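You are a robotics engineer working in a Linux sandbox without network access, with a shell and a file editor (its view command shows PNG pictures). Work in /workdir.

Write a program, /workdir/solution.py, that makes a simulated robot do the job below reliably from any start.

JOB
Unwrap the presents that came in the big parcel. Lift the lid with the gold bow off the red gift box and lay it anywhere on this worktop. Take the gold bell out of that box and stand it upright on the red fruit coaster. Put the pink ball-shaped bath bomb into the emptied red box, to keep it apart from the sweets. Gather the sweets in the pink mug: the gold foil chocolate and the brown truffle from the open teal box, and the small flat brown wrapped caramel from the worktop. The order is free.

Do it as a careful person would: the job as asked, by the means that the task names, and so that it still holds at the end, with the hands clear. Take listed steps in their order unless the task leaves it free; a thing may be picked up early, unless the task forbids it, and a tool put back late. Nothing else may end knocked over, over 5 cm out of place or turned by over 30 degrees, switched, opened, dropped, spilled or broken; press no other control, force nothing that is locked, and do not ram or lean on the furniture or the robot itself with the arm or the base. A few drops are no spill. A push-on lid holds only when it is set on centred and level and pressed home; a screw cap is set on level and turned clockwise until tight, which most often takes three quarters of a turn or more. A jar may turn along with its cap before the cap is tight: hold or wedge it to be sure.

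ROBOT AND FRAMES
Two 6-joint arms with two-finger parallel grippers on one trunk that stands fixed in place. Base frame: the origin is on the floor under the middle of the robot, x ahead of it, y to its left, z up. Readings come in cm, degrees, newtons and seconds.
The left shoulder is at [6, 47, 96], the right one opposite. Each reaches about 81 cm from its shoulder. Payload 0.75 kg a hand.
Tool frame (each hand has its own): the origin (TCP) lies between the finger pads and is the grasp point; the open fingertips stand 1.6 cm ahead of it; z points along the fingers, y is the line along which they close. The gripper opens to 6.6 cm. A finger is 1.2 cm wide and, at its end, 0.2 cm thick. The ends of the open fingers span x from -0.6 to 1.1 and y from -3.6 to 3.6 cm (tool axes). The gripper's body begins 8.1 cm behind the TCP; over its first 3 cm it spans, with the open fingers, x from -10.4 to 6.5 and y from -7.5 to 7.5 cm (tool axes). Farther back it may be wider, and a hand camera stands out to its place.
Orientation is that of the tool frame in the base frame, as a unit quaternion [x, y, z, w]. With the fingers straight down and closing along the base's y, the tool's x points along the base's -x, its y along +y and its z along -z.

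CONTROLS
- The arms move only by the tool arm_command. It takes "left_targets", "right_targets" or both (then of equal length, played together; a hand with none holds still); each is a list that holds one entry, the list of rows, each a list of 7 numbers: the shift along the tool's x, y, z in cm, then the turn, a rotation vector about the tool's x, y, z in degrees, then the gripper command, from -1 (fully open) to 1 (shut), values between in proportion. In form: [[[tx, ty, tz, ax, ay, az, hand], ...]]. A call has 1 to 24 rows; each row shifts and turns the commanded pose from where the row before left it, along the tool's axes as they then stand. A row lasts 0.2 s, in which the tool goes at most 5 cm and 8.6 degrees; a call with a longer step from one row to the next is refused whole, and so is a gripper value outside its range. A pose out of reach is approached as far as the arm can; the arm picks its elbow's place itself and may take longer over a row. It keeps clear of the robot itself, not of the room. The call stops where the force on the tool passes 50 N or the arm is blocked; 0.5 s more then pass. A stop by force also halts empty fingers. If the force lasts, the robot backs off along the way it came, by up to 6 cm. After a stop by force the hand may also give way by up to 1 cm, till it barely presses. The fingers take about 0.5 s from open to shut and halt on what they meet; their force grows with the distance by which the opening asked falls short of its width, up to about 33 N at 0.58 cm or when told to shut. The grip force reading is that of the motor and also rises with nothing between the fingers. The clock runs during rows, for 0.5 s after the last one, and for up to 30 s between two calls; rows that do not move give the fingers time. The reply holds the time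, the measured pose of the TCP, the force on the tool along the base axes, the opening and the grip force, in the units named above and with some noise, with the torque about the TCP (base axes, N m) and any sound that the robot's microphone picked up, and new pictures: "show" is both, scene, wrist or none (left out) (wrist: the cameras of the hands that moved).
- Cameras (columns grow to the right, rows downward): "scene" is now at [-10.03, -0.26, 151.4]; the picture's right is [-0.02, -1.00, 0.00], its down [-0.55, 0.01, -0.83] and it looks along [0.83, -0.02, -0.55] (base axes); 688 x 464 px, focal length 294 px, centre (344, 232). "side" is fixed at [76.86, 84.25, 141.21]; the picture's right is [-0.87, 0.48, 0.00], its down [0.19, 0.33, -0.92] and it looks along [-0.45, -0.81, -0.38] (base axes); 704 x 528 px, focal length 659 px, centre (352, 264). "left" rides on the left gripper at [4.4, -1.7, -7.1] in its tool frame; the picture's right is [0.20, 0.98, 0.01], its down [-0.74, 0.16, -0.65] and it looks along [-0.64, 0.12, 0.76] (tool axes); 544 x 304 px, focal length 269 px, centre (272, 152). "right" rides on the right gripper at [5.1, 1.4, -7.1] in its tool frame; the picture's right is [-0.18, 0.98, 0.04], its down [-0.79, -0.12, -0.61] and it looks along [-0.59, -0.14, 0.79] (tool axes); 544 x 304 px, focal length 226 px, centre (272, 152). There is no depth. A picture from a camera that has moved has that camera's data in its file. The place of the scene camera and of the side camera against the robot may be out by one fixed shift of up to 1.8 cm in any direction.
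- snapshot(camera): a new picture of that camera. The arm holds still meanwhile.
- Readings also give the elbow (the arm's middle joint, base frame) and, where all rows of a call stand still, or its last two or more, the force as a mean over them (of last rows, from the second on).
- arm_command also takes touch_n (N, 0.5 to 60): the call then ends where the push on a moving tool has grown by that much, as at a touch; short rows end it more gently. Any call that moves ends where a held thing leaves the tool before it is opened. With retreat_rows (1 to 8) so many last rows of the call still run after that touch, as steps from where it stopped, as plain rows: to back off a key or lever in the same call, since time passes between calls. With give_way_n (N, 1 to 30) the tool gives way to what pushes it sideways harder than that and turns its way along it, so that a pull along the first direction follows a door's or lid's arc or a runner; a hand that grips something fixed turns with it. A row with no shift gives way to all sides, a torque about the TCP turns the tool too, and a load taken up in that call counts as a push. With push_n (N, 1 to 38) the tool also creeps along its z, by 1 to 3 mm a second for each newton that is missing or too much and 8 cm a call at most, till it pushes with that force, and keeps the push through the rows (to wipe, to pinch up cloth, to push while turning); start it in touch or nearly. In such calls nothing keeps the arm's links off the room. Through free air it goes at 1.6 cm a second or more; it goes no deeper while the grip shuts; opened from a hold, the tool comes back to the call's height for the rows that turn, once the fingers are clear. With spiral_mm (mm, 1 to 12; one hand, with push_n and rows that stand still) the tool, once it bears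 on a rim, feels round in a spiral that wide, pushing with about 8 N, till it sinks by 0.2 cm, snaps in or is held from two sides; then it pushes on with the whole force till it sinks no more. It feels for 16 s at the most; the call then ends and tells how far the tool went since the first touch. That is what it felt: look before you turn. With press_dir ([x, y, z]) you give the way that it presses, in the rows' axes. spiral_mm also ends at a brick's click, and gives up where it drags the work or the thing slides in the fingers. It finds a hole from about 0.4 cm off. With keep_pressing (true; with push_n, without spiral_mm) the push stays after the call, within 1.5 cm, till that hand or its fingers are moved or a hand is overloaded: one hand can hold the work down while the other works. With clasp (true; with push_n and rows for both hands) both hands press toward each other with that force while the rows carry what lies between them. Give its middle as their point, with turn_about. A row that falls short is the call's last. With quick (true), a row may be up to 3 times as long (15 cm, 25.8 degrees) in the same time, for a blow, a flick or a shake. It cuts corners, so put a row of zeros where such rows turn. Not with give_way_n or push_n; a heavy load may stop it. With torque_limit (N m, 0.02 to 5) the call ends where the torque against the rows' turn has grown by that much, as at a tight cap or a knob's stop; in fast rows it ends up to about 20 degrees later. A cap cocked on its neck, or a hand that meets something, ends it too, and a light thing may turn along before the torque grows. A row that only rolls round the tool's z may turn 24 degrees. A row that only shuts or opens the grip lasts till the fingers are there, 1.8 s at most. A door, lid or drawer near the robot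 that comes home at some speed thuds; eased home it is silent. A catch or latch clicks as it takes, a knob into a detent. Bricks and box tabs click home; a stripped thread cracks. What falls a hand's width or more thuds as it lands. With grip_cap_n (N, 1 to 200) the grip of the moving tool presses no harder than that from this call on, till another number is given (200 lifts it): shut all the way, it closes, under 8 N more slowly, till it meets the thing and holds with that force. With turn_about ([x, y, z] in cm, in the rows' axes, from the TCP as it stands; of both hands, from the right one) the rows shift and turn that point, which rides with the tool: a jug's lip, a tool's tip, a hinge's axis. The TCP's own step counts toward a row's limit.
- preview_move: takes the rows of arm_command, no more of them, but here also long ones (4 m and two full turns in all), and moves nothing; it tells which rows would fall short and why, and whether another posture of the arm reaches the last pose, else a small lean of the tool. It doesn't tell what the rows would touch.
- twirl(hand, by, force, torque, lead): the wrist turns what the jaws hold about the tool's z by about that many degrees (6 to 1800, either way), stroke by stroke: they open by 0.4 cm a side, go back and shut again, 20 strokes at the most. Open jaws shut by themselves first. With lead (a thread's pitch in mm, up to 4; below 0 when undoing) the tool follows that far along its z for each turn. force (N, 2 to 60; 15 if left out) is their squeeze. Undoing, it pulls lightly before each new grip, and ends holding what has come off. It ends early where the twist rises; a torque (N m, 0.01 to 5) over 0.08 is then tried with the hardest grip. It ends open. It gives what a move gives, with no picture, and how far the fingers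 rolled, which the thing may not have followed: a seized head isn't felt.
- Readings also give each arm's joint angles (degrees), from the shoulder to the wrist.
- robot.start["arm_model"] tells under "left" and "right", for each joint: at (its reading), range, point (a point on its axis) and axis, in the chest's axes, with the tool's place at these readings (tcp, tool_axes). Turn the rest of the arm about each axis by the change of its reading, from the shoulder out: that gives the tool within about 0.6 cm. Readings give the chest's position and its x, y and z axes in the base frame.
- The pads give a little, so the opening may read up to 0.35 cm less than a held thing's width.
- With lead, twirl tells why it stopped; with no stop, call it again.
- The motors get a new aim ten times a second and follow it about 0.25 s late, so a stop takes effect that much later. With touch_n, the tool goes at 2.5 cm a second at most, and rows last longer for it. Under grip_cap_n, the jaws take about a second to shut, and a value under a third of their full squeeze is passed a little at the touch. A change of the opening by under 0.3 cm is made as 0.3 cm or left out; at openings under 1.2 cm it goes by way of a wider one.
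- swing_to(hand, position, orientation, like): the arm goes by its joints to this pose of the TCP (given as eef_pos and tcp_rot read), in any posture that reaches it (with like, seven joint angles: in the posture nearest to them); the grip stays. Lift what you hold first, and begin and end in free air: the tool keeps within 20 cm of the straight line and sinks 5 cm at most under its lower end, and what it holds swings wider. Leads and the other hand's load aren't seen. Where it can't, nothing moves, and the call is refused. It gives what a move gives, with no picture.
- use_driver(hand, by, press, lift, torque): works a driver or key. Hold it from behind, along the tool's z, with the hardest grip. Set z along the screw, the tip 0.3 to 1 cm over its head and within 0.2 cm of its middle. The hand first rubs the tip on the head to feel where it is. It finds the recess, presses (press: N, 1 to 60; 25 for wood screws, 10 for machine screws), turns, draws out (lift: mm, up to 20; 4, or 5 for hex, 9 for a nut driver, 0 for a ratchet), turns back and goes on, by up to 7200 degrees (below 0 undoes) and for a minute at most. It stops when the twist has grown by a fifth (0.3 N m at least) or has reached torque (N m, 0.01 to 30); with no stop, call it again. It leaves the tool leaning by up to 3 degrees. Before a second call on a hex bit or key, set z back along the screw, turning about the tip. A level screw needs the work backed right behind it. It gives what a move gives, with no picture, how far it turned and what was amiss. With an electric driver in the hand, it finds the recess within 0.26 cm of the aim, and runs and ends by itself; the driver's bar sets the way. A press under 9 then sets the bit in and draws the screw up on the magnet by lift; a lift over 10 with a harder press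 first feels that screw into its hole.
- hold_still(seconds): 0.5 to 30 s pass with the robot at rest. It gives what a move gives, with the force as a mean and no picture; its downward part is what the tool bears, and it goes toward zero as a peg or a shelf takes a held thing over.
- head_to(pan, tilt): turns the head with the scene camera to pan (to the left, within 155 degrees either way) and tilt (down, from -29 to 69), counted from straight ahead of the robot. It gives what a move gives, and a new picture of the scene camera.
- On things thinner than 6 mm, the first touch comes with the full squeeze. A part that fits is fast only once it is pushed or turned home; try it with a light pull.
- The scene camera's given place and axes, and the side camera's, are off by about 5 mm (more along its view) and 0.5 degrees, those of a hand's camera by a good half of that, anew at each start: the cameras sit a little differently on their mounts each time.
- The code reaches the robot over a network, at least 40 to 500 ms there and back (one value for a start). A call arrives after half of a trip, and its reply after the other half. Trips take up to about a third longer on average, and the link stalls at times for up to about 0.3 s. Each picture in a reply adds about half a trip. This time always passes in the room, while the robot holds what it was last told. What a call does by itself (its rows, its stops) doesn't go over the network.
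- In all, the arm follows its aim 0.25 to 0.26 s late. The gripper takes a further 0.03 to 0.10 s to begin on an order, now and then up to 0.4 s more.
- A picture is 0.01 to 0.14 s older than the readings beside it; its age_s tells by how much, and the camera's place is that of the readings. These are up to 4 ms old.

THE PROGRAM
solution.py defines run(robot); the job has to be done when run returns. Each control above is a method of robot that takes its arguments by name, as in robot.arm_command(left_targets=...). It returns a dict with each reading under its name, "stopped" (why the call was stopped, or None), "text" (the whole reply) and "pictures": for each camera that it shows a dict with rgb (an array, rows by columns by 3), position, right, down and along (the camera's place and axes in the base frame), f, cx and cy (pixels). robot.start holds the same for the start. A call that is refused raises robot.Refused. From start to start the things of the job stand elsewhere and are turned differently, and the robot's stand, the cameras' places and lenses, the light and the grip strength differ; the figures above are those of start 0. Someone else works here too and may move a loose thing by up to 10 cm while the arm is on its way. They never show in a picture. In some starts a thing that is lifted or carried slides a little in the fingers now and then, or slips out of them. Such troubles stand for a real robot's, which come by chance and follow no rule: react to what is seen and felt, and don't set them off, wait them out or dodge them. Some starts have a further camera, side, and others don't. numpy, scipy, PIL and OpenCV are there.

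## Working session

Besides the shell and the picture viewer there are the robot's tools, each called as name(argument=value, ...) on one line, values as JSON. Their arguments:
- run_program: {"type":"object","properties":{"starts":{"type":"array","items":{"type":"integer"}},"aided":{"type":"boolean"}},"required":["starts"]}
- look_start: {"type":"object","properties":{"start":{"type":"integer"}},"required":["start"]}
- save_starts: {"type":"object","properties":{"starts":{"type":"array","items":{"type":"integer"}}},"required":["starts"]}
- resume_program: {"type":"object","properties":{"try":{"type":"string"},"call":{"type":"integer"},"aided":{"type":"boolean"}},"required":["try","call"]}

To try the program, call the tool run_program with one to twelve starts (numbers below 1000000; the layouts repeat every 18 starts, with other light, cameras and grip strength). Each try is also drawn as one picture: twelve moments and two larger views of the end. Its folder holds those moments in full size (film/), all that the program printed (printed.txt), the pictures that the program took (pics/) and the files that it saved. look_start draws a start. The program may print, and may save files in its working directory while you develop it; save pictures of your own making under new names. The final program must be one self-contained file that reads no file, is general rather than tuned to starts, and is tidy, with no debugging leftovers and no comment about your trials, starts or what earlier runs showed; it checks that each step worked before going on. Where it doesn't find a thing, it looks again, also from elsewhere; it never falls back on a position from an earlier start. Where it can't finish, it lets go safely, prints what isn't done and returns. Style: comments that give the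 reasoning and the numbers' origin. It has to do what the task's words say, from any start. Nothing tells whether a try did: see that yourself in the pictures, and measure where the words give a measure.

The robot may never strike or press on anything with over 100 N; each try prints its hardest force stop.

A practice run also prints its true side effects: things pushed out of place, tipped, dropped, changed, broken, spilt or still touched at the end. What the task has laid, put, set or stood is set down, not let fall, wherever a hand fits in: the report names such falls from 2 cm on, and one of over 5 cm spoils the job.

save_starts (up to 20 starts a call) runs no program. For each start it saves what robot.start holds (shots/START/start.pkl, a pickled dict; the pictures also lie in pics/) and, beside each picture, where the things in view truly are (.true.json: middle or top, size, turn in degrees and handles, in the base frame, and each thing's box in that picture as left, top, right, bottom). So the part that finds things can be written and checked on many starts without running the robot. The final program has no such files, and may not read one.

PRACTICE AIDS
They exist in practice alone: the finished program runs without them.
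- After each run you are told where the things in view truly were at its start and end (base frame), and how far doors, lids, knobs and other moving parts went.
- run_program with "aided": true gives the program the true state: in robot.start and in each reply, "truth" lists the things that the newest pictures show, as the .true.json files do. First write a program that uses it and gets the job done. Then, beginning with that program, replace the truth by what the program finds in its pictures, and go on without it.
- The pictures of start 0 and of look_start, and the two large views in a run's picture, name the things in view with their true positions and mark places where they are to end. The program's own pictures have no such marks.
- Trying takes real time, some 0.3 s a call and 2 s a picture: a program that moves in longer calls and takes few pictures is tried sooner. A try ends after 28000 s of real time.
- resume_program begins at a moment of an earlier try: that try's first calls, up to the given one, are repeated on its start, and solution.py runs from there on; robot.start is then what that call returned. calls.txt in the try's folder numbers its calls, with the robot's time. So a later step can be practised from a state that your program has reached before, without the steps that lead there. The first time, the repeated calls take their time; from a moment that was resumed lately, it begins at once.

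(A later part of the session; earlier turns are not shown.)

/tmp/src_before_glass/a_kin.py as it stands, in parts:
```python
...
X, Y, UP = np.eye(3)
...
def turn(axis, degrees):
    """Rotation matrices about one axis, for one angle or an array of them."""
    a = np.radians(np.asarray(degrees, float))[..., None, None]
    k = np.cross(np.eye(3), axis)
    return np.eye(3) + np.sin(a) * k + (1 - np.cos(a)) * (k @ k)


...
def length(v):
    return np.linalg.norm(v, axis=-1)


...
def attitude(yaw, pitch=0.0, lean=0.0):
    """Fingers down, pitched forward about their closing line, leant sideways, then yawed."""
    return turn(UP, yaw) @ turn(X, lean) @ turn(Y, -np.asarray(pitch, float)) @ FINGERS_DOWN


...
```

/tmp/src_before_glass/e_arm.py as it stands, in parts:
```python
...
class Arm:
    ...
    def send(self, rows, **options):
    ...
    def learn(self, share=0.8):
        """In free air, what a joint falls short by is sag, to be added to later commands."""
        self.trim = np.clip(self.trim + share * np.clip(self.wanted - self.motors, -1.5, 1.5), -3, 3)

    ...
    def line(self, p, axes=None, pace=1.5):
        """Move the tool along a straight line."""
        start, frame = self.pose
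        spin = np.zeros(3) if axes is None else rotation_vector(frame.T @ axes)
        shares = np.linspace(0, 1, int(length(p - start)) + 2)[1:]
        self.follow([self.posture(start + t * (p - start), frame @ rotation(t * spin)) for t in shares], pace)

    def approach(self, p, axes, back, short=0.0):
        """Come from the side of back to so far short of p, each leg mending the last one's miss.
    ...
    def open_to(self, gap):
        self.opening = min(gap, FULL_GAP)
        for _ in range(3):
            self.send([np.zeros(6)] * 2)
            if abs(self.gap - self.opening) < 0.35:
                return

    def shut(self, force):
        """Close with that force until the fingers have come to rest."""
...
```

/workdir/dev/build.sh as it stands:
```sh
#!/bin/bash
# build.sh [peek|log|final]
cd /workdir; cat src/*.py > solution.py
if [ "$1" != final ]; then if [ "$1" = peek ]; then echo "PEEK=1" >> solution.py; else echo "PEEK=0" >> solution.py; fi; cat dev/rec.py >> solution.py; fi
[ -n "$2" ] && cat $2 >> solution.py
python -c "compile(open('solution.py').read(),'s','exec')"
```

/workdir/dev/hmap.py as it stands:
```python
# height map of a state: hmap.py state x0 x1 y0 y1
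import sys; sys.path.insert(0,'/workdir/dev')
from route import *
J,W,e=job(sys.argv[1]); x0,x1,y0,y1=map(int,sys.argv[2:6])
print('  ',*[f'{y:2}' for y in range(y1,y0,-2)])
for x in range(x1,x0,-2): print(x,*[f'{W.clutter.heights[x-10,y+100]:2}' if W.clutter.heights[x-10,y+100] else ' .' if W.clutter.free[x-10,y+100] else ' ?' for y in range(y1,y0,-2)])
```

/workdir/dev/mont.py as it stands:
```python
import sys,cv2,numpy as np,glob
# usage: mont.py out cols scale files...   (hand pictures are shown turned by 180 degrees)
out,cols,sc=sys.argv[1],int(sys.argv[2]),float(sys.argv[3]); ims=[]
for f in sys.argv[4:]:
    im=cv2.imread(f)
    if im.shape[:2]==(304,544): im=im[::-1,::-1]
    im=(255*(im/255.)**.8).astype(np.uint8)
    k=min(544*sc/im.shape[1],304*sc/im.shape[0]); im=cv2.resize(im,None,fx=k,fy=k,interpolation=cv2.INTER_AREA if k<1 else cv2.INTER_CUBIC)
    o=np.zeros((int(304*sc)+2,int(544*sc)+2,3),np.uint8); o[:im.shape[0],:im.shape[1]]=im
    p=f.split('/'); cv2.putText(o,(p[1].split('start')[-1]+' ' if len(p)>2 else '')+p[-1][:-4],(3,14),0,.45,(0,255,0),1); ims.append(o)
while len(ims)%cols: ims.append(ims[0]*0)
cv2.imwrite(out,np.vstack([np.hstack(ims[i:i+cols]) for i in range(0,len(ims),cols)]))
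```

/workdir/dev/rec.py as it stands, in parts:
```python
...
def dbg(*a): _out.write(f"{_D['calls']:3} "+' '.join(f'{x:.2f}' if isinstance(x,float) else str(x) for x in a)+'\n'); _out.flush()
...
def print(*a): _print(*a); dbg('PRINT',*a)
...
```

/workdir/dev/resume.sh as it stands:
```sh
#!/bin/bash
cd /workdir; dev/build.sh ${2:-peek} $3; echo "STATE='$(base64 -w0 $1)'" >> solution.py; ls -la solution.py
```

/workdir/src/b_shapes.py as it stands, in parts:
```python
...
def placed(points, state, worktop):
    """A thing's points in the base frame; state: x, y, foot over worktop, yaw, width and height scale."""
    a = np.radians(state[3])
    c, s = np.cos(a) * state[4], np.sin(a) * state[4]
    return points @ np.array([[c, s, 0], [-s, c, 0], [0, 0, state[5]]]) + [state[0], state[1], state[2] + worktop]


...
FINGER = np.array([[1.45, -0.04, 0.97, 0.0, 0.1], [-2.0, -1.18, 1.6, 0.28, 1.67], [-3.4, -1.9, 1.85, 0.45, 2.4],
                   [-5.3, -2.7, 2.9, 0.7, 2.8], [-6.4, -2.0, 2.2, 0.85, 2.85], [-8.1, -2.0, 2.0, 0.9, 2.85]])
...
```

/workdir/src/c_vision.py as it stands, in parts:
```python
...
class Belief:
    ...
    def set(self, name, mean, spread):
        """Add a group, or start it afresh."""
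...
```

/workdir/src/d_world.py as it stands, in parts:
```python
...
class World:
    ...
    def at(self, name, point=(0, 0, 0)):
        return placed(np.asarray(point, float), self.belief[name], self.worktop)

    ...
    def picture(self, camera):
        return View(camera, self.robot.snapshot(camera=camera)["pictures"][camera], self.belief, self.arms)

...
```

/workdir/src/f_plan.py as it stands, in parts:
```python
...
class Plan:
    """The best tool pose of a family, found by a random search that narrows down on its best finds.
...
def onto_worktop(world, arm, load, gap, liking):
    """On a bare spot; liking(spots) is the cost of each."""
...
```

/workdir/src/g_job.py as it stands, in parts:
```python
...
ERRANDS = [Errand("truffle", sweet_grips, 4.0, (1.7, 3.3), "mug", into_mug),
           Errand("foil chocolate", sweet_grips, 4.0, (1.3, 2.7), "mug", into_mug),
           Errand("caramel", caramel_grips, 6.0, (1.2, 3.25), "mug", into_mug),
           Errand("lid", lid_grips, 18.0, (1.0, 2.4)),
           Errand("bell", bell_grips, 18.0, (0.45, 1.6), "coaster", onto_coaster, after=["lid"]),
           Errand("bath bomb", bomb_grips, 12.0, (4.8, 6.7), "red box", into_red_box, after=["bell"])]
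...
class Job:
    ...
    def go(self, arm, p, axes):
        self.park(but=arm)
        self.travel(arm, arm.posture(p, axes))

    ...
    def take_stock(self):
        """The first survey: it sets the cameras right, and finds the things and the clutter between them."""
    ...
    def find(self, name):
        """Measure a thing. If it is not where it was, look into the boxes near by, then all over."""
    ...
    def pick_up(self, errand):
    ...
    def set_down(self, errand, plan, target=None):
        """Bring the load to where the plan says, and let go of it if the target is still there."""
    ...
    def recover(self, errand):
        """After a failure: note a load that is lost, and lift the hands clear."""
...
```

View /tmp/m.png

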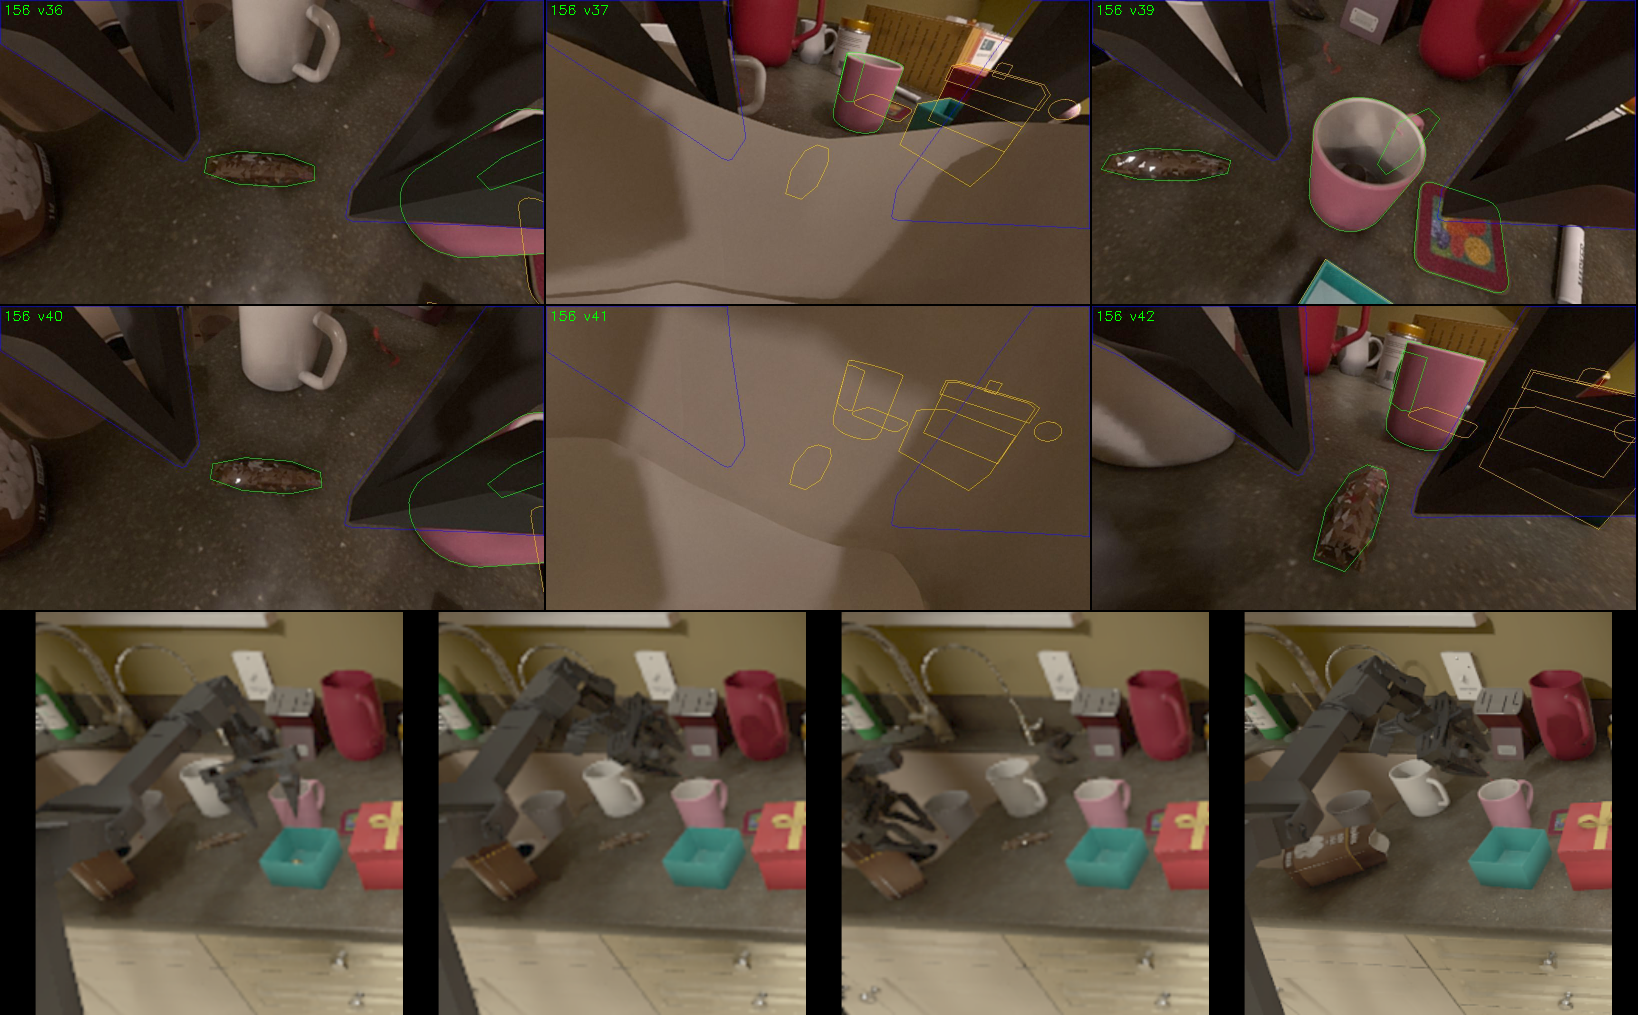

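```bash
cd /workdir && d=runs/039_start159; sed -n '/ERRAND caramel/,$p' $d/out.txt | head -38 | cut -c1-170; python dev/hmap.py $d/state_*_lid.pkl 44 82 26 70;  python dev/mont.py /tmp/m.png 3 1 $d/v36.jpg $d/v39.jpg $d/v41.jpg $d/v42.jpg $d/v43.jpg $d/v44.jpg $d/v45.jpg $d/v46.jpg $d/v47.jpg
```

```text
102 ERRAND caramel
103 view34 s all: GIFT0 TEAL0 MUG0 coas-,- BATH0 
105 view35 l mug: MUG0 CARA0 
107 view36 l cara: TEAL0 MUG0 CARA0 
107 PLAN caramel_grips left [32.   1.3  0. ] cost 0.85 p [49.  39.8 92.8] q [ -7   3 119 -10  27  16] 
109 view37 l cara: MUG0 CARA0 
113   approach True (1,0,1)(0,0,0) off [-2.33  0.66  3.78]
114 view38 l cara: teal- MUG0 CARA0 
116   approach True (0,0,1)(-1,1,0) off [-0.94  0.2   1.73]
117 view39 l cara: teal- mug999,999 CARA0 
120   approach True (0,0,-1)(1,1,0)(0,1,0) off [-0.03 -0.11  0.03]
122   shut 2.55 4.20
123 PLAN into_mug left [-157.9  -44.7    5.1    0.9    0.2    8.8] cost 8.50 p [ 69.1  34.1 101.4] q [-19  36  56  31  53 126] mug:1.0
123   route True room 4.88 3.32 h 4 4 5 10 12 14 15
124 STOPPED stopped in row 20 (left hand): the held thing left the tool; the commanded pose is now the measured one
124 PRINT caramel: stopped in row 20 (left hand): the held thing left the tool; the commanded pose is now the measured one
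126   shut 0.00 17.20
127   let go 0.00 2.00
128 view40 s all: GIFT0 TEAL0 MUG0 coas-,- BATH0 
132 view41 l mug: MUG0 
134 view42 l cara: teal- MUG0 CARA7 
136 view43 l cara: MUG0 CARA0 
136 PLAN caramel_grips left [-30.    1.3 180. ] cost 13.49 p [63.2 41.2 92.3] q [  4  45  51 -30  80 -94] clutter:-5.3 mug:1.9
139 view44 l cara: TEAL1 MUG1 
143   approach False (3,15,-27)(-1,11,-27) off [-0.7   2.85  9.65]
143 PRINT caramel: the fingers were held up short of the caramel
145 view45 s all: GIFT0 TEAL0 MUG0 COAS0 BATH0 
148 view46 l mug: MUG0 CARA-,0 
150 view47 l cara: MUG0 CARA1 
150 PLAN caramel_grips left [-25.    1.3 180. ] cost 12.62 p [63.2 43.2 92.4] q [  5  46  47 -25  84 -94] clutter:-4.0
153 view48 l cara: TEAL0 MUG0 CARA0 
157   approach False (1,15,-19)(1,9,-18) off [-0.71  2.4   9.04]
157 PRINT caramel: the fingers were held up short of the caramel
159 view49 s all: GIFT0 TEAL0 MUG0 COAS0 BATH0 
162 view50 l mug: MUG0 CARA0 
164 view51 l cara: MUG0 CARA0 
164 PLAN caramel_grips left [-25.    1.3 180. ] cost 12.67 p [63.1 43.4 92.4] q [  5  47  47 -25  85 -93] clutter:-4.0
167 view52 l cara: TEAL0 MUG0 CARA0 
   70 68 66 64 62 60 58 56 54 52 50 48 46 44 42 40 38 36 34 32 30 28
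82 25 25 25 23 23 23  .  .  .  1  3  3  .  .  .  .  .  .  .  .  .  .
80  1  9  9 11 11 11  .  .  1  1  4  4  3  .  .  .  .  .  .  .  .  .
78  .  ?  2  3  4  5  6  1  1  3  4  6  6  1  .  .  .  .  .  .  .  .
76  1  .  1  4  4  ?  6  6  3 25 25 25 14  7  .  .  .  .  ?  ?  2  .
74  2  ?  1  4  4  ?  6  6 25 25 25 25 16 14  .  .  .  .  ?  ?  2  .
72  1  1  .  .  ?  2  3  3 25 25 25 25 25 17 11  .  .  ?  ?  ?  ?  ?
70  .  .  .  .  .  2  3  3 12 12 12 11 18 18 11  .  ?  ?  ?  ?  ?  .
68  .  .  .  .  .  ?  ?  ?  6 11 12 13 16 16  .  .  ?  ?  ?  ?  ?  .
66  .  .  .  .  .  .  .  ?  6  7  . 11 11  .  .  .  .  ?  ?  ?  .  .
64  .  .  .  .  .  .  .  .  1  .  .  .  .  .  .  .  .  .  .  .  .  .
62  .  .  .  .  .  .  .  .  ?  .  .  .  .  .  .  .  .  .  .  .  .  .
60  ?  ?  .  .  .  .  .  .  .  .  .  .  .  .  .  .  .  .  .  .  .  .
58  1  ?  .  .  .  .  .  .  .  .  .  .  .  .  .  .  .  .  .  .  .  ?
56  2  3  4  4  .  ?  .  .  .  .  .  .  .  .  .  .  .  .  .  .  .  ?
54  3  3  5  5  ?  ?  .  .  .  .  .  .  .  .  .  .  .  .  .  .  .  ?
52  3  3  5  5  ?  .  .  .  .  .  .  .  .  .  .  .  .  .  .  .  .  ?
50  .  .  .  .  .  .  .  .  .  .  .  .  .  .  .  .  .  .  .  .  .  ?
48  .  .  .  .  .  .  .  .  .  .  .  .  .  .  .  .  .  .  .  .  .  ?
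46  .  .  .  .  .  .  .  .  .  .  .  .  .  .  .  .  .  .  .  .  .  .
```

View /tmp/m.png

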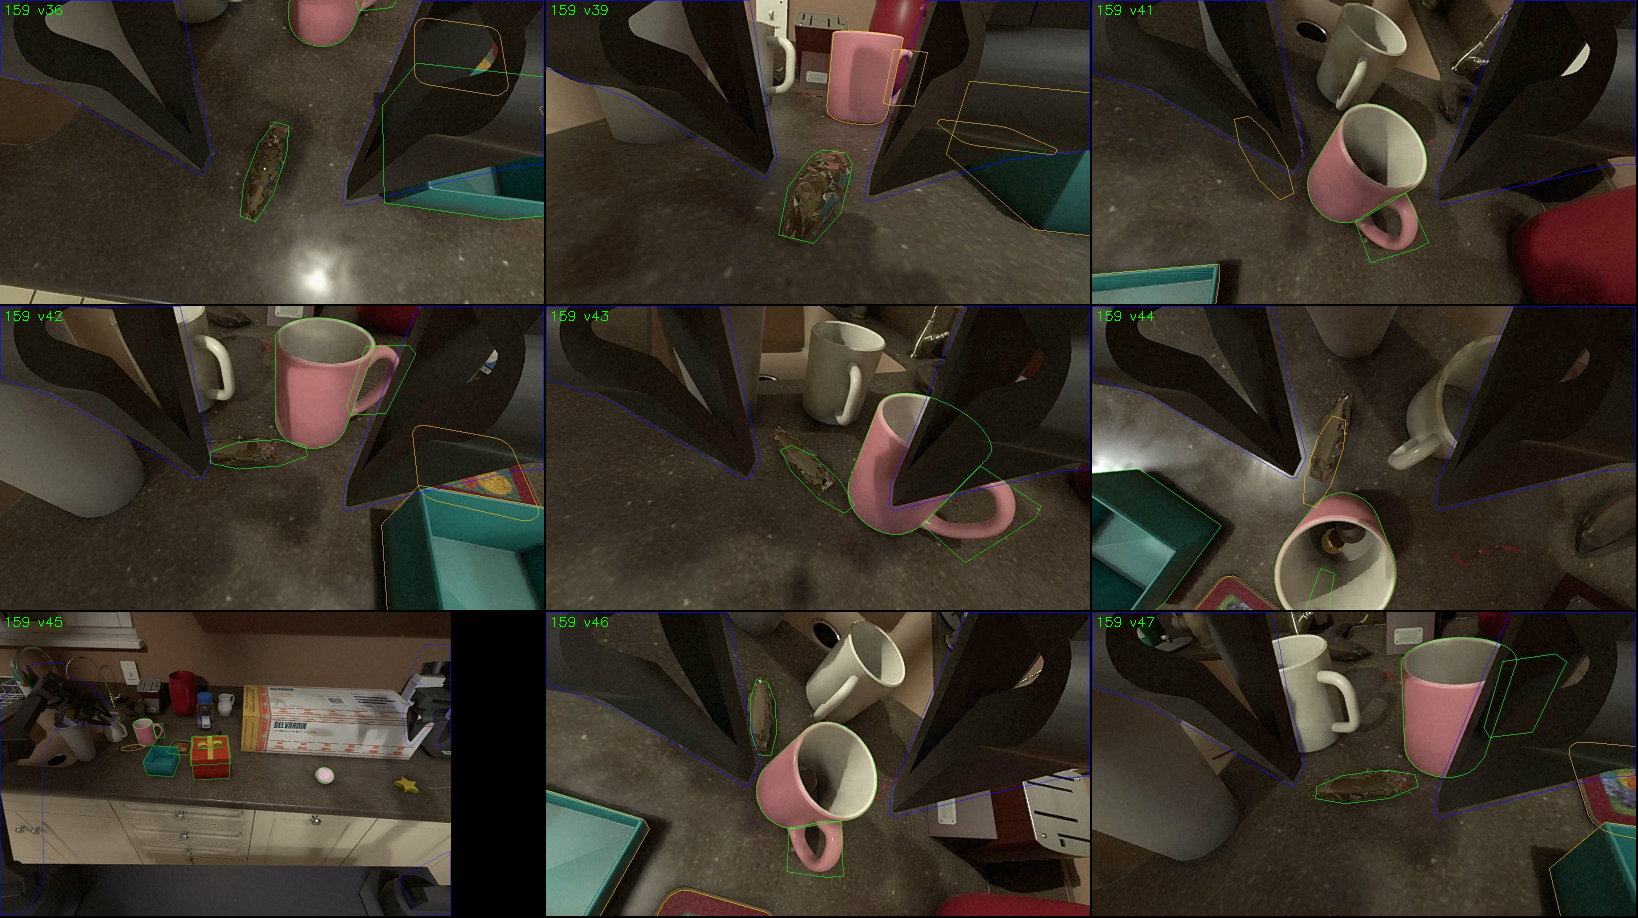

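```bash
cd /workdir && python dev/hmap.py runs/039_start159/state_102_cara.pkl 46 76 34 66; for d in runs/0{28,31,39}_*; do echo "${d##*start} $(sed -n '/ERRAND caramel/,/ERRAND lid/p' $d/out.txt | grep -E 'caramel_grips|into_mug|shut|let go|STOPPED' | head -4| sed -E 's/^ *[0-9]+ +//; s/cost.*//; s/PLAN caramel_grips left//; s/PLAN into_mug left \[ *[-0-9.]+ +([-0-9.]+).*/mug \1/; s/STOPPED.*/SLIP/; s/ +/ /g' | tr '\n' ' ' | cut -c1-80)"; done
```

```text
   66 64 62 60 58 56 54 52 50 48 46 44 42 40 38 36
76  ?  ?  ?  . 25 25  2  3  3  5  5  5  .  .  .  ?
74  ?  ?  ? 11 25 25  3 25 25 25 25 11  .  .  ?  ?
72  .  ?  2 11 11 12 25 25 25 25 25 20 11  .  ?  ?
70  .  1  2  3  4  5 13 25 25 11 20 20 11  .  ?  ?
68  .  .  2  3  3  ? 14 25 25 25 12 12  .  .  ?  ?
66  .  .  .  .  .  . 14 25 25 25 11 11  .  .  .  ?
64  .  .  .  .  .  . 12 25 25 10  .  .  .  .  .  .
62  .  .  .  .  .  . 12 16 25  7  .  .  .  .  .  .
60  .  ?  ?  ?  ?  .  . 13 13  ?  .  .  .  .  .  .
58  .  ?  ?  ?  ?  ?  .  ?  1  .  .  .  .  .  .  .
56  1  1  .  ?  .  .  1  1  ?  .  .  .  .  .  .  .
54  1  1  ?  ?  .  .  .  .  .  .  .  .  .  ?  ?  .
52  ?  ?  .  .  .  .  .  .  .  .  .  .  .  ?  ?  .
50  .  .  .  .  .  .  .  .  .  .  .  .  .  ?  .  .
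48  .  .  .  .  .  .  .  .  .  .  .  .  .  ?  .  .
126  [-25. 1.3 180. ]  shut 3.88 3.60 shut 2.58 6.70 mug 36.2 
127  [-38.7 1.3 180. ]  shut 2.60 6.80 mug 17.8 let go 2.60 2.98 
128  [32. 1.3 0. ]  shut 3.04 3.90 mug -25.4 let go 3.02 3.44 
129  [32. 1.3 0. ]  shut 2.90 7.50 mug -22.9 let go 2.89 3.29 
130  [32. 1.3 0. ]  shut 2.92 5.60 mug -22.1 let go 2.89 3.29 
131  [ -5. 1.3 180. ]  shut 2.59 6.40 mug 49.2 let go 2.59 2.99 
132  [32. 1.3 0. ]  shut 2.81 7.60 mug -22.6 let go 2.81 3.20 
133  [-33. 1.3 180. ]  shut 2.90 7.90 mug 23. let go 2.90 3.30 
134  [-25. 1.3 180. ]  shut 4.00 3.80 shut 2.56 6.00 mug 29.9 
135  [32.1 1.3 0. ]  shut 2.59 5.60 mug -21.9 let go 2.57 2.99 
136  [-25. 1.3 180. ]  shut 2.66 7.40 mug 40.6 let go 2.65 3.05 
137  [ 12.4 1.3 180. ]  shut 3.96 4.50 shut 2.55 5.50 mug -41. 
138  [ 32.6 1.3 180. ]  shut 2.59 5.90 mug -21.5 shut 2.59 5.20 
139  [-25. 1.3 180. ]  shut 2.55 7.50 mug 34.4 let go 2.55 2.96 
140  [-25. 1.3 180. ]  shut 2.62 7.50 mug 31. let go 2.62 3.02 
141  [32. 1.3 0. ]  shut 2.50 4.60 mug -44.7 let go 2.49 2.90 
142  [-25. 1.3 180. ]  shut 2.54 4.90 mug 38.7 let go 2.25 2.65 
143  [32. 1.3 0. ]  shut 2.89 5.60 mug -23.4 let go 2.89 3.28 
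144  [-25. 1.3 180. ]  shut 2.58 7.40 mug 39.5 let go 2.58 2.98 
145  [-36. 1.3 180. ]  shut 2.56 4.00 mug 20.3 let go 2.56 2.97 
146  [-25. 1.3 180. ]  shut 3.02 5.40 SLIP shut 0.00 15.00 
147  [32. 1.3 0. ]  shut 2.92 6.90 mug -21.7 let go 2.92 3.32 
148  [ 32. 1.3 180. ]  shut 2.61 4.80 mug -21.7 let go 2.55 2.95 
149  [ -5. 1.3 180. ]  shut 2.60 5.10 mug 49.2 let go 2.60 2.99 
150  [32. 1.3 0. ]  shut 2.77 7.70 mug -22.2 let go 2.77 3.17 
151  [-32.8 1.3 180. ]   [8.5 1.3 0. ]  shut 2.96 4.70 mug -44.9 
152  [-25. 1.3 180. ]  shut 4.46 3.80 shut 2.57 7.40 mug 29.1 
153  [-25. 1.3 180. ]  shut 2.46 7.70 mug 30.2 let go 2.46 2.86 
154  [-25. 1.3 180. ]  shut 2.52 5.70 mug 35.7 let go 2.40 2.80 
155  [ 32. 1.3 180. ]  shut 2.55 3.80 mug -25.7 let go 2.55 2.94 
156  [26.3 1.3 0. ]   [32. 1.3 0. ]  shut 2.93 4.30 mug -23.4 
157  [-25. 1.3 180. ]   [ -5. 1.3 180. ]  shut 3.67 4.00 shut 2.60 8.10 
158  [-25. 1.3 180. ]  shut 2.68 5.00 mug 30.2 let go 2.68 3.08 
159  [32. 1.3 0. ]  shut 2.55 4.20 mug -44.7 SLIP 
160  [32. 1.3 0. ]  shut 2.57 5.80 mug -30.3 let go 2.55 2.96 
161  [32. 1.3 0. ]  shut 2.88 6.60 mug -23. let go 2.88 3.29 
```

```bash
cd /workdir && grep -E 'PLAN.*clutter' runs/0{28,31,39}_*/out.txt | grep -v start159 | sed -E 's/runs\/0.._start//; s/.out.txt//; s/ q \[.*\]//' | cut -c1-150; grep -E 'route.*room (-|0\.)' runs/0{28,31,39}_*/out.txt | grep -v start159 | sed -E 's/runs\/0.._start//; s/.out.txt//' | cut -c1-120
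cat > dev/x_cara.py <<'EOF'

# ---- development only: many grips of the caramel
def _work(J):
    J.take_stock(); W=J.world; a=W.arms['left']; e=ERRANDS[2]; R=np.random.default_rng(1); J.find('caramel'); home=np.r_[45,46,0]
    for k in range(42):
        along=(1.3,.8,.3)[k%3]
        def choose(e,name):
            def family(pitch,flip):
                yaw=W.belief[name][3]+flip; axes=attitude(yaw,pitch)
                spot=W.at(name)-(np.sign(pitch)*along)[:,None]*turn(UP,yaw)[...,0]; spot[:,2]+=.5*np.abs(axes[:,2,0])+.2
                return spot-axes@[.45,0,FINGER[0,0]],axes,pitch*0
            return min([Plan(W,a,family,[(P,P),(f,f)],4.6,ignore=name,effort=2) for f in(0,180) for P in (32,-25)],key=lambda p:p.cost)
        J.choose_grip=choose
        try:
            J.pick_up(e); g0=a.gap; p,ax=a.pose; pitch=np.degrees(np.arcsin(-ax[2,0])); st=ax@turn(Y,-np.sign(pitch)*60)
            if abs(st[2,0])>.8: st=ax@turn(Y,np.sign(pitch)*60)
            top=np.r_[p[:2],W.worktop+8]; a.line(top,ax); a.line(top,st,pace=2.5)
            for d in(1,-1,1,-1): a.line(top+[2*d,0,d*.5],st,pace=2.5)
            g1=a.gap; a.line(top,ax,pace=2.5); a.load.state[3]=R.uniform(-70,70)+180*(np.cos(np.radians(a.load.state[3]))<0)
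            J.set_down(e,onto_worktop(W,a,a.load,a.gap,lambda s:length((s-home)[:,:2]))); dbg('RES',along,int(pitch),g0,g1)
        except Failed as f: dbg('RES fail',along,str(f)[:70]); J.recover(e)
Job.work=_work
EOF
dev/resume.sh runs/039_start159/state_102_cara.pkl log dev/x_cara.py
```

```text
131:118 PLAN caramel_grips left [ -5.    1.3 180. ] cost 4.40 p [51.4 16.8 93.6] clutter:1.2 mug:0.8
132: 70 PLAN sweet_grips left [88.8  7.9  2.2] cost 4.24 p [49.4 33.4 92.3] clutter:1.4 teal box:0.6
138:106 PLAN caramel_grips left [ 32.6   1.3 180. ] cost 7.67 p [56.9 55.4 93.3] clutter:0.2 mug:1.4
146:136 PLAN caramel_grips left [-31.    1.3 180. ] cost 3.75 p [32.5 46.7 91.9] clutter:0.9
149:117 PLAN caramel_grips left [ -5.    1.3 180. ] cost 6.87 p [51.3 16.8 93.6] clutter:0.6 mug:0.7
150: 75 PLAN sweet_grips left [-96.1  -2.9  -2.7] cost 5.76 p [49.3 32.7 92.5] clutter:1.4 gift:1.4 teal box:0.5
151:130 PLAN caramel_grips left [8.5 1.3 0. ] cost 6.97 p [49.8 33.4 92.7] clutter:0.2 teal box:1.6 mug:1.4
156:107 PLAN caramel_grips left [26.3  1.3  0. ] cost 7.48 p [55.5 58.2 93.3] clutter:-0.0
156:115 PLAN caramel_grips left [32.   1.3  0. ] cost 6.63 p [55.5 58.4 93.3] clutter:0.2
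126:166   route True room 0.50 1.65 h 11 16 17 17 17 14 11 6
131:174   route True room 0.50 1.82 h 12 14 15 15 14 11 6
138:123   route True room 0.20 1.35 h 4 9 7 9 11 12
142:238   route True room 0.91 3.52 h 4 9 14 19 24 27 27 27 27 26 23 19 17 15
148:236   route True room 0.91 2.54 h 4 4 4 4 4 4 7 11 12 14 13 13 12 7
149:133   route True room 0.61 3.43 h 4 9 13 15 13 13
149:173   route True room 0.50 1.88 h 12 14 14 14 14 10 5
151:147   route True room -1.80 1.28 h 3 7 11 13 13
151:187   route True room 0.50 1.58 h 11 16 17 17 17 16 12 7
156:131   route True room -0.26 3.23 h 3 8 11 10 10 12 13
-rw-r--r-- 1 agent agent 791847 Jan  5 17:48 solution.py
```

resume_program(try="039_start159", call=102)

```text
start 159: the program ran to its end; ended at 231 s after 5 calls; force stops 0; side effects: none; picture: runs/040_start159/film.png
truly, at the start (base frame, cm): box lid middle [52.3, 4.9, 100.5], turned -85.0 degrees; fruit coaster middle [64.7, 18.8, 91.0], turned -99.0 degrees; wrapped caramel middle [50.4, 39.2, 91.8], turned 91.0 degrees; mug middle [69.2, 32.4, 95.6], turned -77.0 degrees; foil chocolate middle [52.4, 25.3, 92.1], turned -95.0 degrees; chocolate truffle middle [52.3, 21.3, 92.4], turned -95.0 degrees; bath bomb middle [45.4, -36.3, 93.6], turned -137.0 degrees; gift box middle [52.3, 4.9, 95.7], turned -85.0 degrees; wooden star middle [43.1, -65.1, 91.6], turned -94.0 degrees; gift box middle [52.4, 23.3, 94.0], turned -95.0 degrees
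truly, at the end (base frame, cm): box lid middle [52.3, 4.9, 100.5], turned -85.0 degrees; fruit coaster middle [64.7, 18.8, 91.0], turned -99.0 degrees; wrapped caramel middle [50.4, 39.2, 91.8], turned 91.0 degrees; mug middle [69.2, 32.4, 95.6], turned -77.0 degrees; chocolate truffle middle [69.5, 35.0, 92.8], turned -20.0 degrees; bath bomb middle [45.4, -36.3, 93.6], turned -137.0 degrees; gift box middle [52.3, 4.9, 95.7], turned -85.0 degrees; plastic cup middle [58.9, 52.5, 99.2], turned 65.0 degrees; gift box middle [52.4, 23.3, 94.0], turned -95.0 degrees; mug middle [71.2, 47.6, 95.8], turned -114.0 degrees; wooden star middle [43.1, -65.1, 91.6], turned -94.0 degrees; top kitchen chest drawer middle [65.1, 14.1, 77.6], slid to 0.0 (shut 0.0, open 58.5); marker pen middle [69.0, 3.8, 91.7], turned -104.0 degrees; lid middle [81.3, 8.8, 106.2], turned -178.0 degrees; coffee jar middle [81.3, 8.8, 99.0], turned -178.0 degrees
truly, parts that move: top kitchen chest drawer slides from 0 (shut) to 585 (open) mm: 0 at the start, 0 to 0 on the way, 0 at the end; second kitchen chest drawer slides from 0 (shut) to 585 (open) mm: 0 at the start, 0 to 0 on the way, 0 at the end
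~~~~~~~~~~^~~~~~~~~~~~~~~~~~~~~~~~~~~~~~~~~~~~~~~~~~~~~~~~~~~~~~~~~~
ValueError: operands could not be broadcast together with shapes (60,2) (180,2)
```

```bash
cd /workdir && grep RES runs/040_start159/out.txt | cut -d' ' -f3- | sort -s -k1,1 | paste - - - -
```

```text
(no output)
```

```bash
cd /workdir && sed -i 's/effort=2)/effort=8)/' dev/x_cara.py && dev/resume.sh runs/039_start159/state_102_cara.pkl log dev/x_cara.py
```

```text
-rw-r--r-- 1 agent agent 791847 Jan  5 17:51 solution.py
```

resume_program(try="039_start159", call=102)

```text
start 159: the program ran to its end; ended at 4002 s after 1859 calls; force stops 0; side effects: caramel bar on the floor; picture: runs/041_start159/film.png
truly, at the start (base frame, cm): box lid middle [52.3, 4.9, 100.5], turned -85.0 degrees; fruit coaster middle [64.7, 18.8, 91.0], turned -99.0 degrees; wrapped caramel middle [50.4, 39.2, 91.8], turned 91.0 degrees; mug middle [69.2, 32.4, 95.6], turned -77.0 degrees; foil chocolate middle [52.4, 25.3, 92.1], turned -95.0 degrees; chocolate truffle middle [52.3, 21.3, 92.4], turned -95.0 degrees; bath bomb middle [45.4, -36.3, 93.6], turned -137.0 degrees; gift box middle [52.3, 4.9, 95.7], turned -85.0 degrees; wooden star middle [43.1, -65.1, 91.6], turned -94.0 degrees; gift box middle [52.4, 23.3, 94.0], turned -95.0 degrees
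truly, at the end (base frame, cm): box lid middle [52.3, 4.9, 100.5], turned -85.0 degrees; fruit coaster middle [64.7, 18.8, 91.0], turned -99.0 degrees; wrapped caramel middle [13.5, -30.2, 0.6], turned -175.0 degrees; mug middle [69.2, 32.4, 95.6], turned -77.0 degrees; bath bomb middle [45.4, -36.3, 93.6], turned -137.0 degrees; gift box middle [52.3, 4.9, 95.7], turned -85.0 degrees; wooden star middle [43.1, -65.1, 91.6], turned -94.0 degrees; plastic cup middle [61.7, 52.2, 99.2], turned 50.0 degrees; gift box middle [52.4, 23.3, 94.0], turned -95.0 degrees
truly, parts that move: top kitchen chest drawer slides from 0 (shut) to 585 (open) mm: 0 at the start, 0 to 0 on the way, 0 at the end; second kitchen chest drawer slides from 0 (shut) to 585 (open) mm: 0 at the start, 0 to 0 on the way, 0 at the end; filter tap handle turns from 0 (shut) to 90 (open) degrees: -0 at the start, -0 to -0 on the way, -0 at the end; grinding plate turns from 0 (shut) to 360 (open) degrees: 0 at the start, 0 to 0 on the way, 0 at the end; sink tap lever turns from 0 (shut) to 60 (open) degrees: 0 at the start, 0 to 0 on the way, 0 at the end; disposer switch turns from -25 (shut) to 25 (open) degrees: -25 at the start, -25 to -25 on the way, -25 at the end
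Not done: bringing the caramel to the mug.
Not done: bringing the lid to the worktop.
Not done: bringing the bell to the coaster.
Not done: bringing the bath bomb to the red box.
```

```bash
cd /workdir && grep RES runs/041_start159/out.txt | sed -E 's/.*RES //' | sort -s -k1,1 | paste - - - -
```

```text
0.30 -25 2.83 2.81	0.30 -25 2.73 2.73	0.30 32 2.44 2.44	0.80 32 2.72 2.70
0.80 -24 2.62 2.60	0.80 -24 2.65 2.63	0.80 -24 2.44 2.39	1.30 -24 2.62 2.62
1.30 -25 2.42 2.41	fail 1.30 stopped in row 7 (left hand): the held thing left the tool; the comman	fail 0.30 stopped in row 6 (left hand): the held thing left the tool; the comman	fail 1.30 stopped in row 11 (left hand): the held thing left the tool; the comma
fail 1.30 the fingers were held up short of the caramel	fail 0.80 stopped in row 7 (left hand): the held thing left the tool; the comman	fail 0.30 stopped in row 7 (left hand): the held thing left the tool; the comman	fail 1.30 stopped in row 2 (left hand): the held thing left the tool; the comman
fail 0.80 stopped in row 11 (left hand): the held thing left the tool; the comma	fail 0.30 the caramel was not found	fail 1.30 the caramel was not found	fail 0.80 the caramel was not found
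fail 0.30 the caramel was not found	fail 1.30 the caramel was not found	fail 0.80 the caramel was not found	fail 0.30 the caramel was not found
fail 1.30 the caramel was not found	fail 0.80 the caramel was not found	fail 0.30 the caramel was not found	fail 1.30 the caramel was not found
fail 0.80 the caramel was not found	fail 0.30 the caramel was not found	fail 1.30 the caramel was not found	fail 0.80 the caramel was not found
fail 0.30 the caramel was not found	fail 1.30 the caramel was not found	fail 0.80 the caramel was not found	fail 0.30 the caramel was not found
fail 1.30 the caramel was not found	fail 0.80 the caramel was not found	fail 0.30 the caramel was not found	fail 1.30 the caramel was not found
fail 0.80 the caramel was not found	fail 0.30 the caramel was not found		
```

```bash
cd /workdir && grep -E 'RES|shut|approach False|SOUND' runs/041_start159/out.txt | head -62 | cut -c1-62 | paste - - ; grep -B1 -m3 'shut' runs/041_start159/out.txt | cut -c1-150
```

```text
122   shut 2.59 4.10	123 RES fail 1.30 stopped in row 7 (left hand): the held thing
125   shut 0.00 11.80	145   shut 2.72 6.00
166 RES 0.80 32 2.72 2.70	185   shut 4.51 5.10
187   shut 4.48 4.00	190   shut 2.83 5.10
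210 RES 0.30 -25 2.83 2.81	228   shut 4.00 5.20
232   shut 2.65 4.50	253 RES 1.30 -24 2.62 2.62
272   shut 4.02 3.90	274   shut 2.62 6.80
294 RES 0.80 -24 2.62 2.60	314   shut 4.14 3.80
316   shut 2.72 5.80	319 RES fail 0.30 stopped in row 6 (left hand): the held thing
321   shut 0.00 11.90	343   shut 3.63 3.90
345   shut 3.63 3.60	348   shut 2.18 6.00
351 RES fail 1.30 stopped in row 11 (left hand): the held thin	353   shut 0.00 19.30
380   shut 2.66 4.40	399 RES 0.80 -24 2.65 2.63
419   shut 3.82 3.60	424   shut 2.76 5.10
443 RES 0.30 -25 2.73 2.73	453   approach False (-1,3,-16)(-1,2,-15) off [0.57 3.17 8.79]
453 RES fail 1.30 the fingers were held up short of the carame	474   shut 4.07 4.20
478   shut 2.62 4.60	479 RES fail 0.80 stopped in row 7 (left hand): the held thing
481   shut 0.00 18.70	504   shut 3.91 3.60
507   shut 2.45 4.30	526 RES 0.30 32 2.44 2.44
545   shut 4.14 5.20	548   shut 2.44 4.50
569 RES 1.30 -25 2.42 2.41	587   shut 4.42 3.80
589   shut 3.78 4.20	591   shut 2.44 3.30
611 RES 0.80 -24 2.44 2.39	629   shut 2.45 5.40
630 RES fail 0.30 stopped in row 7 (left hand): the held thing	632   shut 0.00 3.60
652   shut 4.28 4.20	654   shut 4.14 5.50
656   shut 2.37 6.60	673 RES fail 1.30 stopped in row 2 (left hand): the held thing
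675   shut 1.90 5.80	713 SOUND heard: thud, thud, thud
713 RES fail 0.80 stopped in row 11 (left hand): the held thin	715   shut 0.06 0.00
774 RES fail 0.30 the caramel was not found	832 RES fail 1.30 the caramel was not found
890 RES fail 0.80 the caramel was not found	936 RES fail 0.30 the caramel was not found
982 RES fail 1.30 the caramel was not found	1028 RES fail 0.80 the caramel was not found
120   approach True (0,0,0)(0,1,0)(0,1,0) off [-0.   -0.05  0.03]
122   shut 2.59 4.10
--
123 RES fail 1.30 stopped in row 7 (left hand): the held thing left the tool; the comman
125   shut 0.00 11.80
--
143   approach True (0,0,-1)(-1,0,0)(-1,0,-2) off [ 0.13 -0.02  0.17]
145   shut 2.72 6.00
```

```bash
cd /workdir; cat > dev/x_cara.py <<'EOF'

# ---- development only: many grips of the caramel
def _work(J):
    J.take_stock(); W=J.world; a=W.arms['left']; e=ERRANDS[2]; R=np.random.default_rng(1); J.find('caramel')
    def pose(s,pitch,along,h):
        axes=attitude(s[3],pitch); spot=placed(along*X,s,W.worktop); spot[2]=W.worktop+.5*abs(axes[2,0])+h
        return spot-axes@[.45,0,FINGER[0,0]],axes
    def state():
        t=W.picture('left').T.get('caramel')
        if t is None: t=W.picture('scene').T['caramel']
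        y=t[3]+76; return np.r_[t[:2],0,(y+90)%180-90,1,1],t,np.sign(np.cos(np.radians(y)))
    s,t,sg=state(); dbg('first',s,W.belief['caramel'],t,W.worktop); home=np.r_[46,42,0,0,1,1.]
    J.go(a,*(lambda p,ax:(p+5*UP,ax))(*pose(s,0,0,0)))
    for k in range(100):
        pitch,along,h,force=R.choice([-25,0,12,32]),R.uniform(-1.8,1.8),R.uniform(.1,.55),R.choice([3,6,6,12])
        if not k: pitch,along,h,force=0,0,.2,6
        if k<70: force=min(force,6)
        G=[]
        try:
            p,ax=pose(s,pitch,along,h); a.opening=4.2; a.line(p+2.2*UP,ax,pace=2.5); a.learn(); a.approach(p,ax,UP); a.shut(float(force)); n=0
            while a.gap>3.25 and n<4: n+=1; a.line(p+.12*n*UP,ax); a.shut(float(force))
            hh=a.pose[0][2]-p[2]+h; G=[a.gap]; a.line(p+1.6*UP,ax,pace=1); G+=[a.gap]
            p,ax=pose(home,pitch,along,h); a.line(p+1.6*UP,ax); a.send([np.zeros(6)]*20); G+=[a.gap]; a.learn(); a.line(p+.3*UP,ax)
        except Failed as f: G+=[-1 if 'left the' in str(f) else -2]
        dbg('RES',pitch,along,sg,t[4],force,n,hh,'G',*G)
        with contextlib.suppress(Failed): a.open_to(4.2); a.line(a.pose[0]+2.5*UP)
        s,t,sg=state()
Job.work=_work
EOF
dev/resume.sh runs/039_start159/state_102_cara.pkl log dev/x_cara.py
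```

```text
-rw-r--r-- 1 agent agent 792084 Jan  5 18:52 solution.py
```

resume_program(try="039_start159", call=102, aided=true)

```text
start 159: the program ran to its end; ended at 2618 s after 1344 calls; force stops 0; side effects: none; picture: runs/042_start159/film.png
truly, at the start (base frame, cm): box lid middle [52.3, 4.9, 100.5], turned -85.0 degrees; fruit coaster middle [64.7, 18.8, 91.0], turned -99.0 degrees; wrapped caramel middle [50.4, 39.2, 91.8], turned 91.0 degrees; mug middle [69.2, 32.4, 95.6], turned -77.0 degrees; foil chocolate middle [52.4, 25.3, 92.1], turned -95.0 degrees; chocolate truffle middle [52.3, 21.3, 92.4], turned -95.0 degrees; bath bomb middle [45.4, -36.3, 93.6], turned -137.0 degrees; gift box middle [52.3, 4.9, 95.7], turned -85.0 degrees; wooden star middle [43.1, -65.1, 91.6], turned -94.0 degrees; gift box middle [52.4, 23.3, 94.0], turned -95.0 degrees
truly, at the end (base frame, cm): box lid middle [52.3, 4.9, 100.5], turned -85.0 degrees; fruit coaster middle [64.7, 18.8, 91.0], turned -99.0 degrees; wrapped caramel middle [46.2, 41.7, 91.8], turned 111.0 degrees; mug middle [69.2, 32.4, 95.6], turned -77.0 degrees; bath bomb middle [45.4, -36.3, 93.6], turned -137.0 degrees; gift box middle [52.3, 4.9, 95.7], turned -85.0 degrees; plastic cup middle [58.9, 52.5, 99.2], turned 65.0 degrees; gift box middle [52.4, 23.3, 94.0], turned -95.0 degrees; mug middle [71.2, 47.6, 95.8], turned -114.0 degrees; wooden star middle [43.1, -65.1, 91.6], turned -94.0 degrees; top kitchen chest drawer middle [65.1, 14.1, 77.6], slid to 0.0 (shut 0.0, open 58.5)
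truly, parts that move: top kitchen chest drawer slides from 0 (shut) to 585 (open) mm: 0 at the start, 0 to 0 on the way, 0 at the end; second kitchen chest drawer slides from 0 (shut) to 585 (open) mm: 0 at the start, 0 to 0 on the way, 0 at the end
Not done: bringing the caramel to the mug.
Not done: bringing the lid to the worktop.
Not done: bringing the bell to the coaster.
Not done: bringing the bath bomb to the red box.
```

```bash
cd /workdir && grep first runs/042_start159/out.txt; cat > dev/cara.py <<'EOF'
import re,sys,numpy as np,cv2
im=np.full((860,1400,3),255,np.uint8); R=[]
for l in open(f'/workdir/runs/{sys.argv[1]}/out.txt'):
    if 'RES' in l:
        a,g=l.split('RES')[1].split('G'); a=list(map(float,a.split())); g=list(map(float,g.split())); R.append(a+[g[0],g[-1]])
R=np.array(R); Ps=sorted(set(R[:,0]))
for i,P in enumerate(Ps):
    ox,oy=350+700*(i%2),400+420*(i//2); cv2.putText(im,f'pitch {P}',(ox-330,oy-370),0,.6,0)
    for h in np.arange(0,.81,.2): cv2.line(im,(ox-320,int(oy-h*450)),(ox+320,int(oy-h*450)),(210,)*3); cv2.putText(im,f'{h:.1f}',(ox-348,int(oy-h*450)),0,.4,0)
    for x in(-1,0,1): cv2.line(im,(ox+170*x,oy),(ox+170*x,oy-360),(210,)*3)
    for p,al,sg,tilt,f,n,h,g0,g1 in R[R[:,0]==P]:
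        col=(0,0,255) if g1<1 else (0,140,255) if g0-g1>.06 else (0,150,0)
        cv2.putText(im,f'{g0:.2f}/{f:.0f}'+'*'*int(n>0)+('F' if tilt>30 else ''),(int(ox+170*al*sg)-20,int(oy-h*450)),0,.42,col if g1>-2 else (255,0,0))
cv2.imwrite('/tmp/m.png',im); print(len(R),(R[:,-1]<1).sum(),np.unique(R[:,2:4],axis=0))
EOF
python dev/cara.py 042_start159
```

```text
106 first [ 50.4  39.2   0.  -13.    1.    1. ] [ 50.62  39.34   0.   -16.1    1.     1.  ] [50.4 39.2 90.9 91.   0. ] 90.85
100 4 [[-1.  0.]]
```

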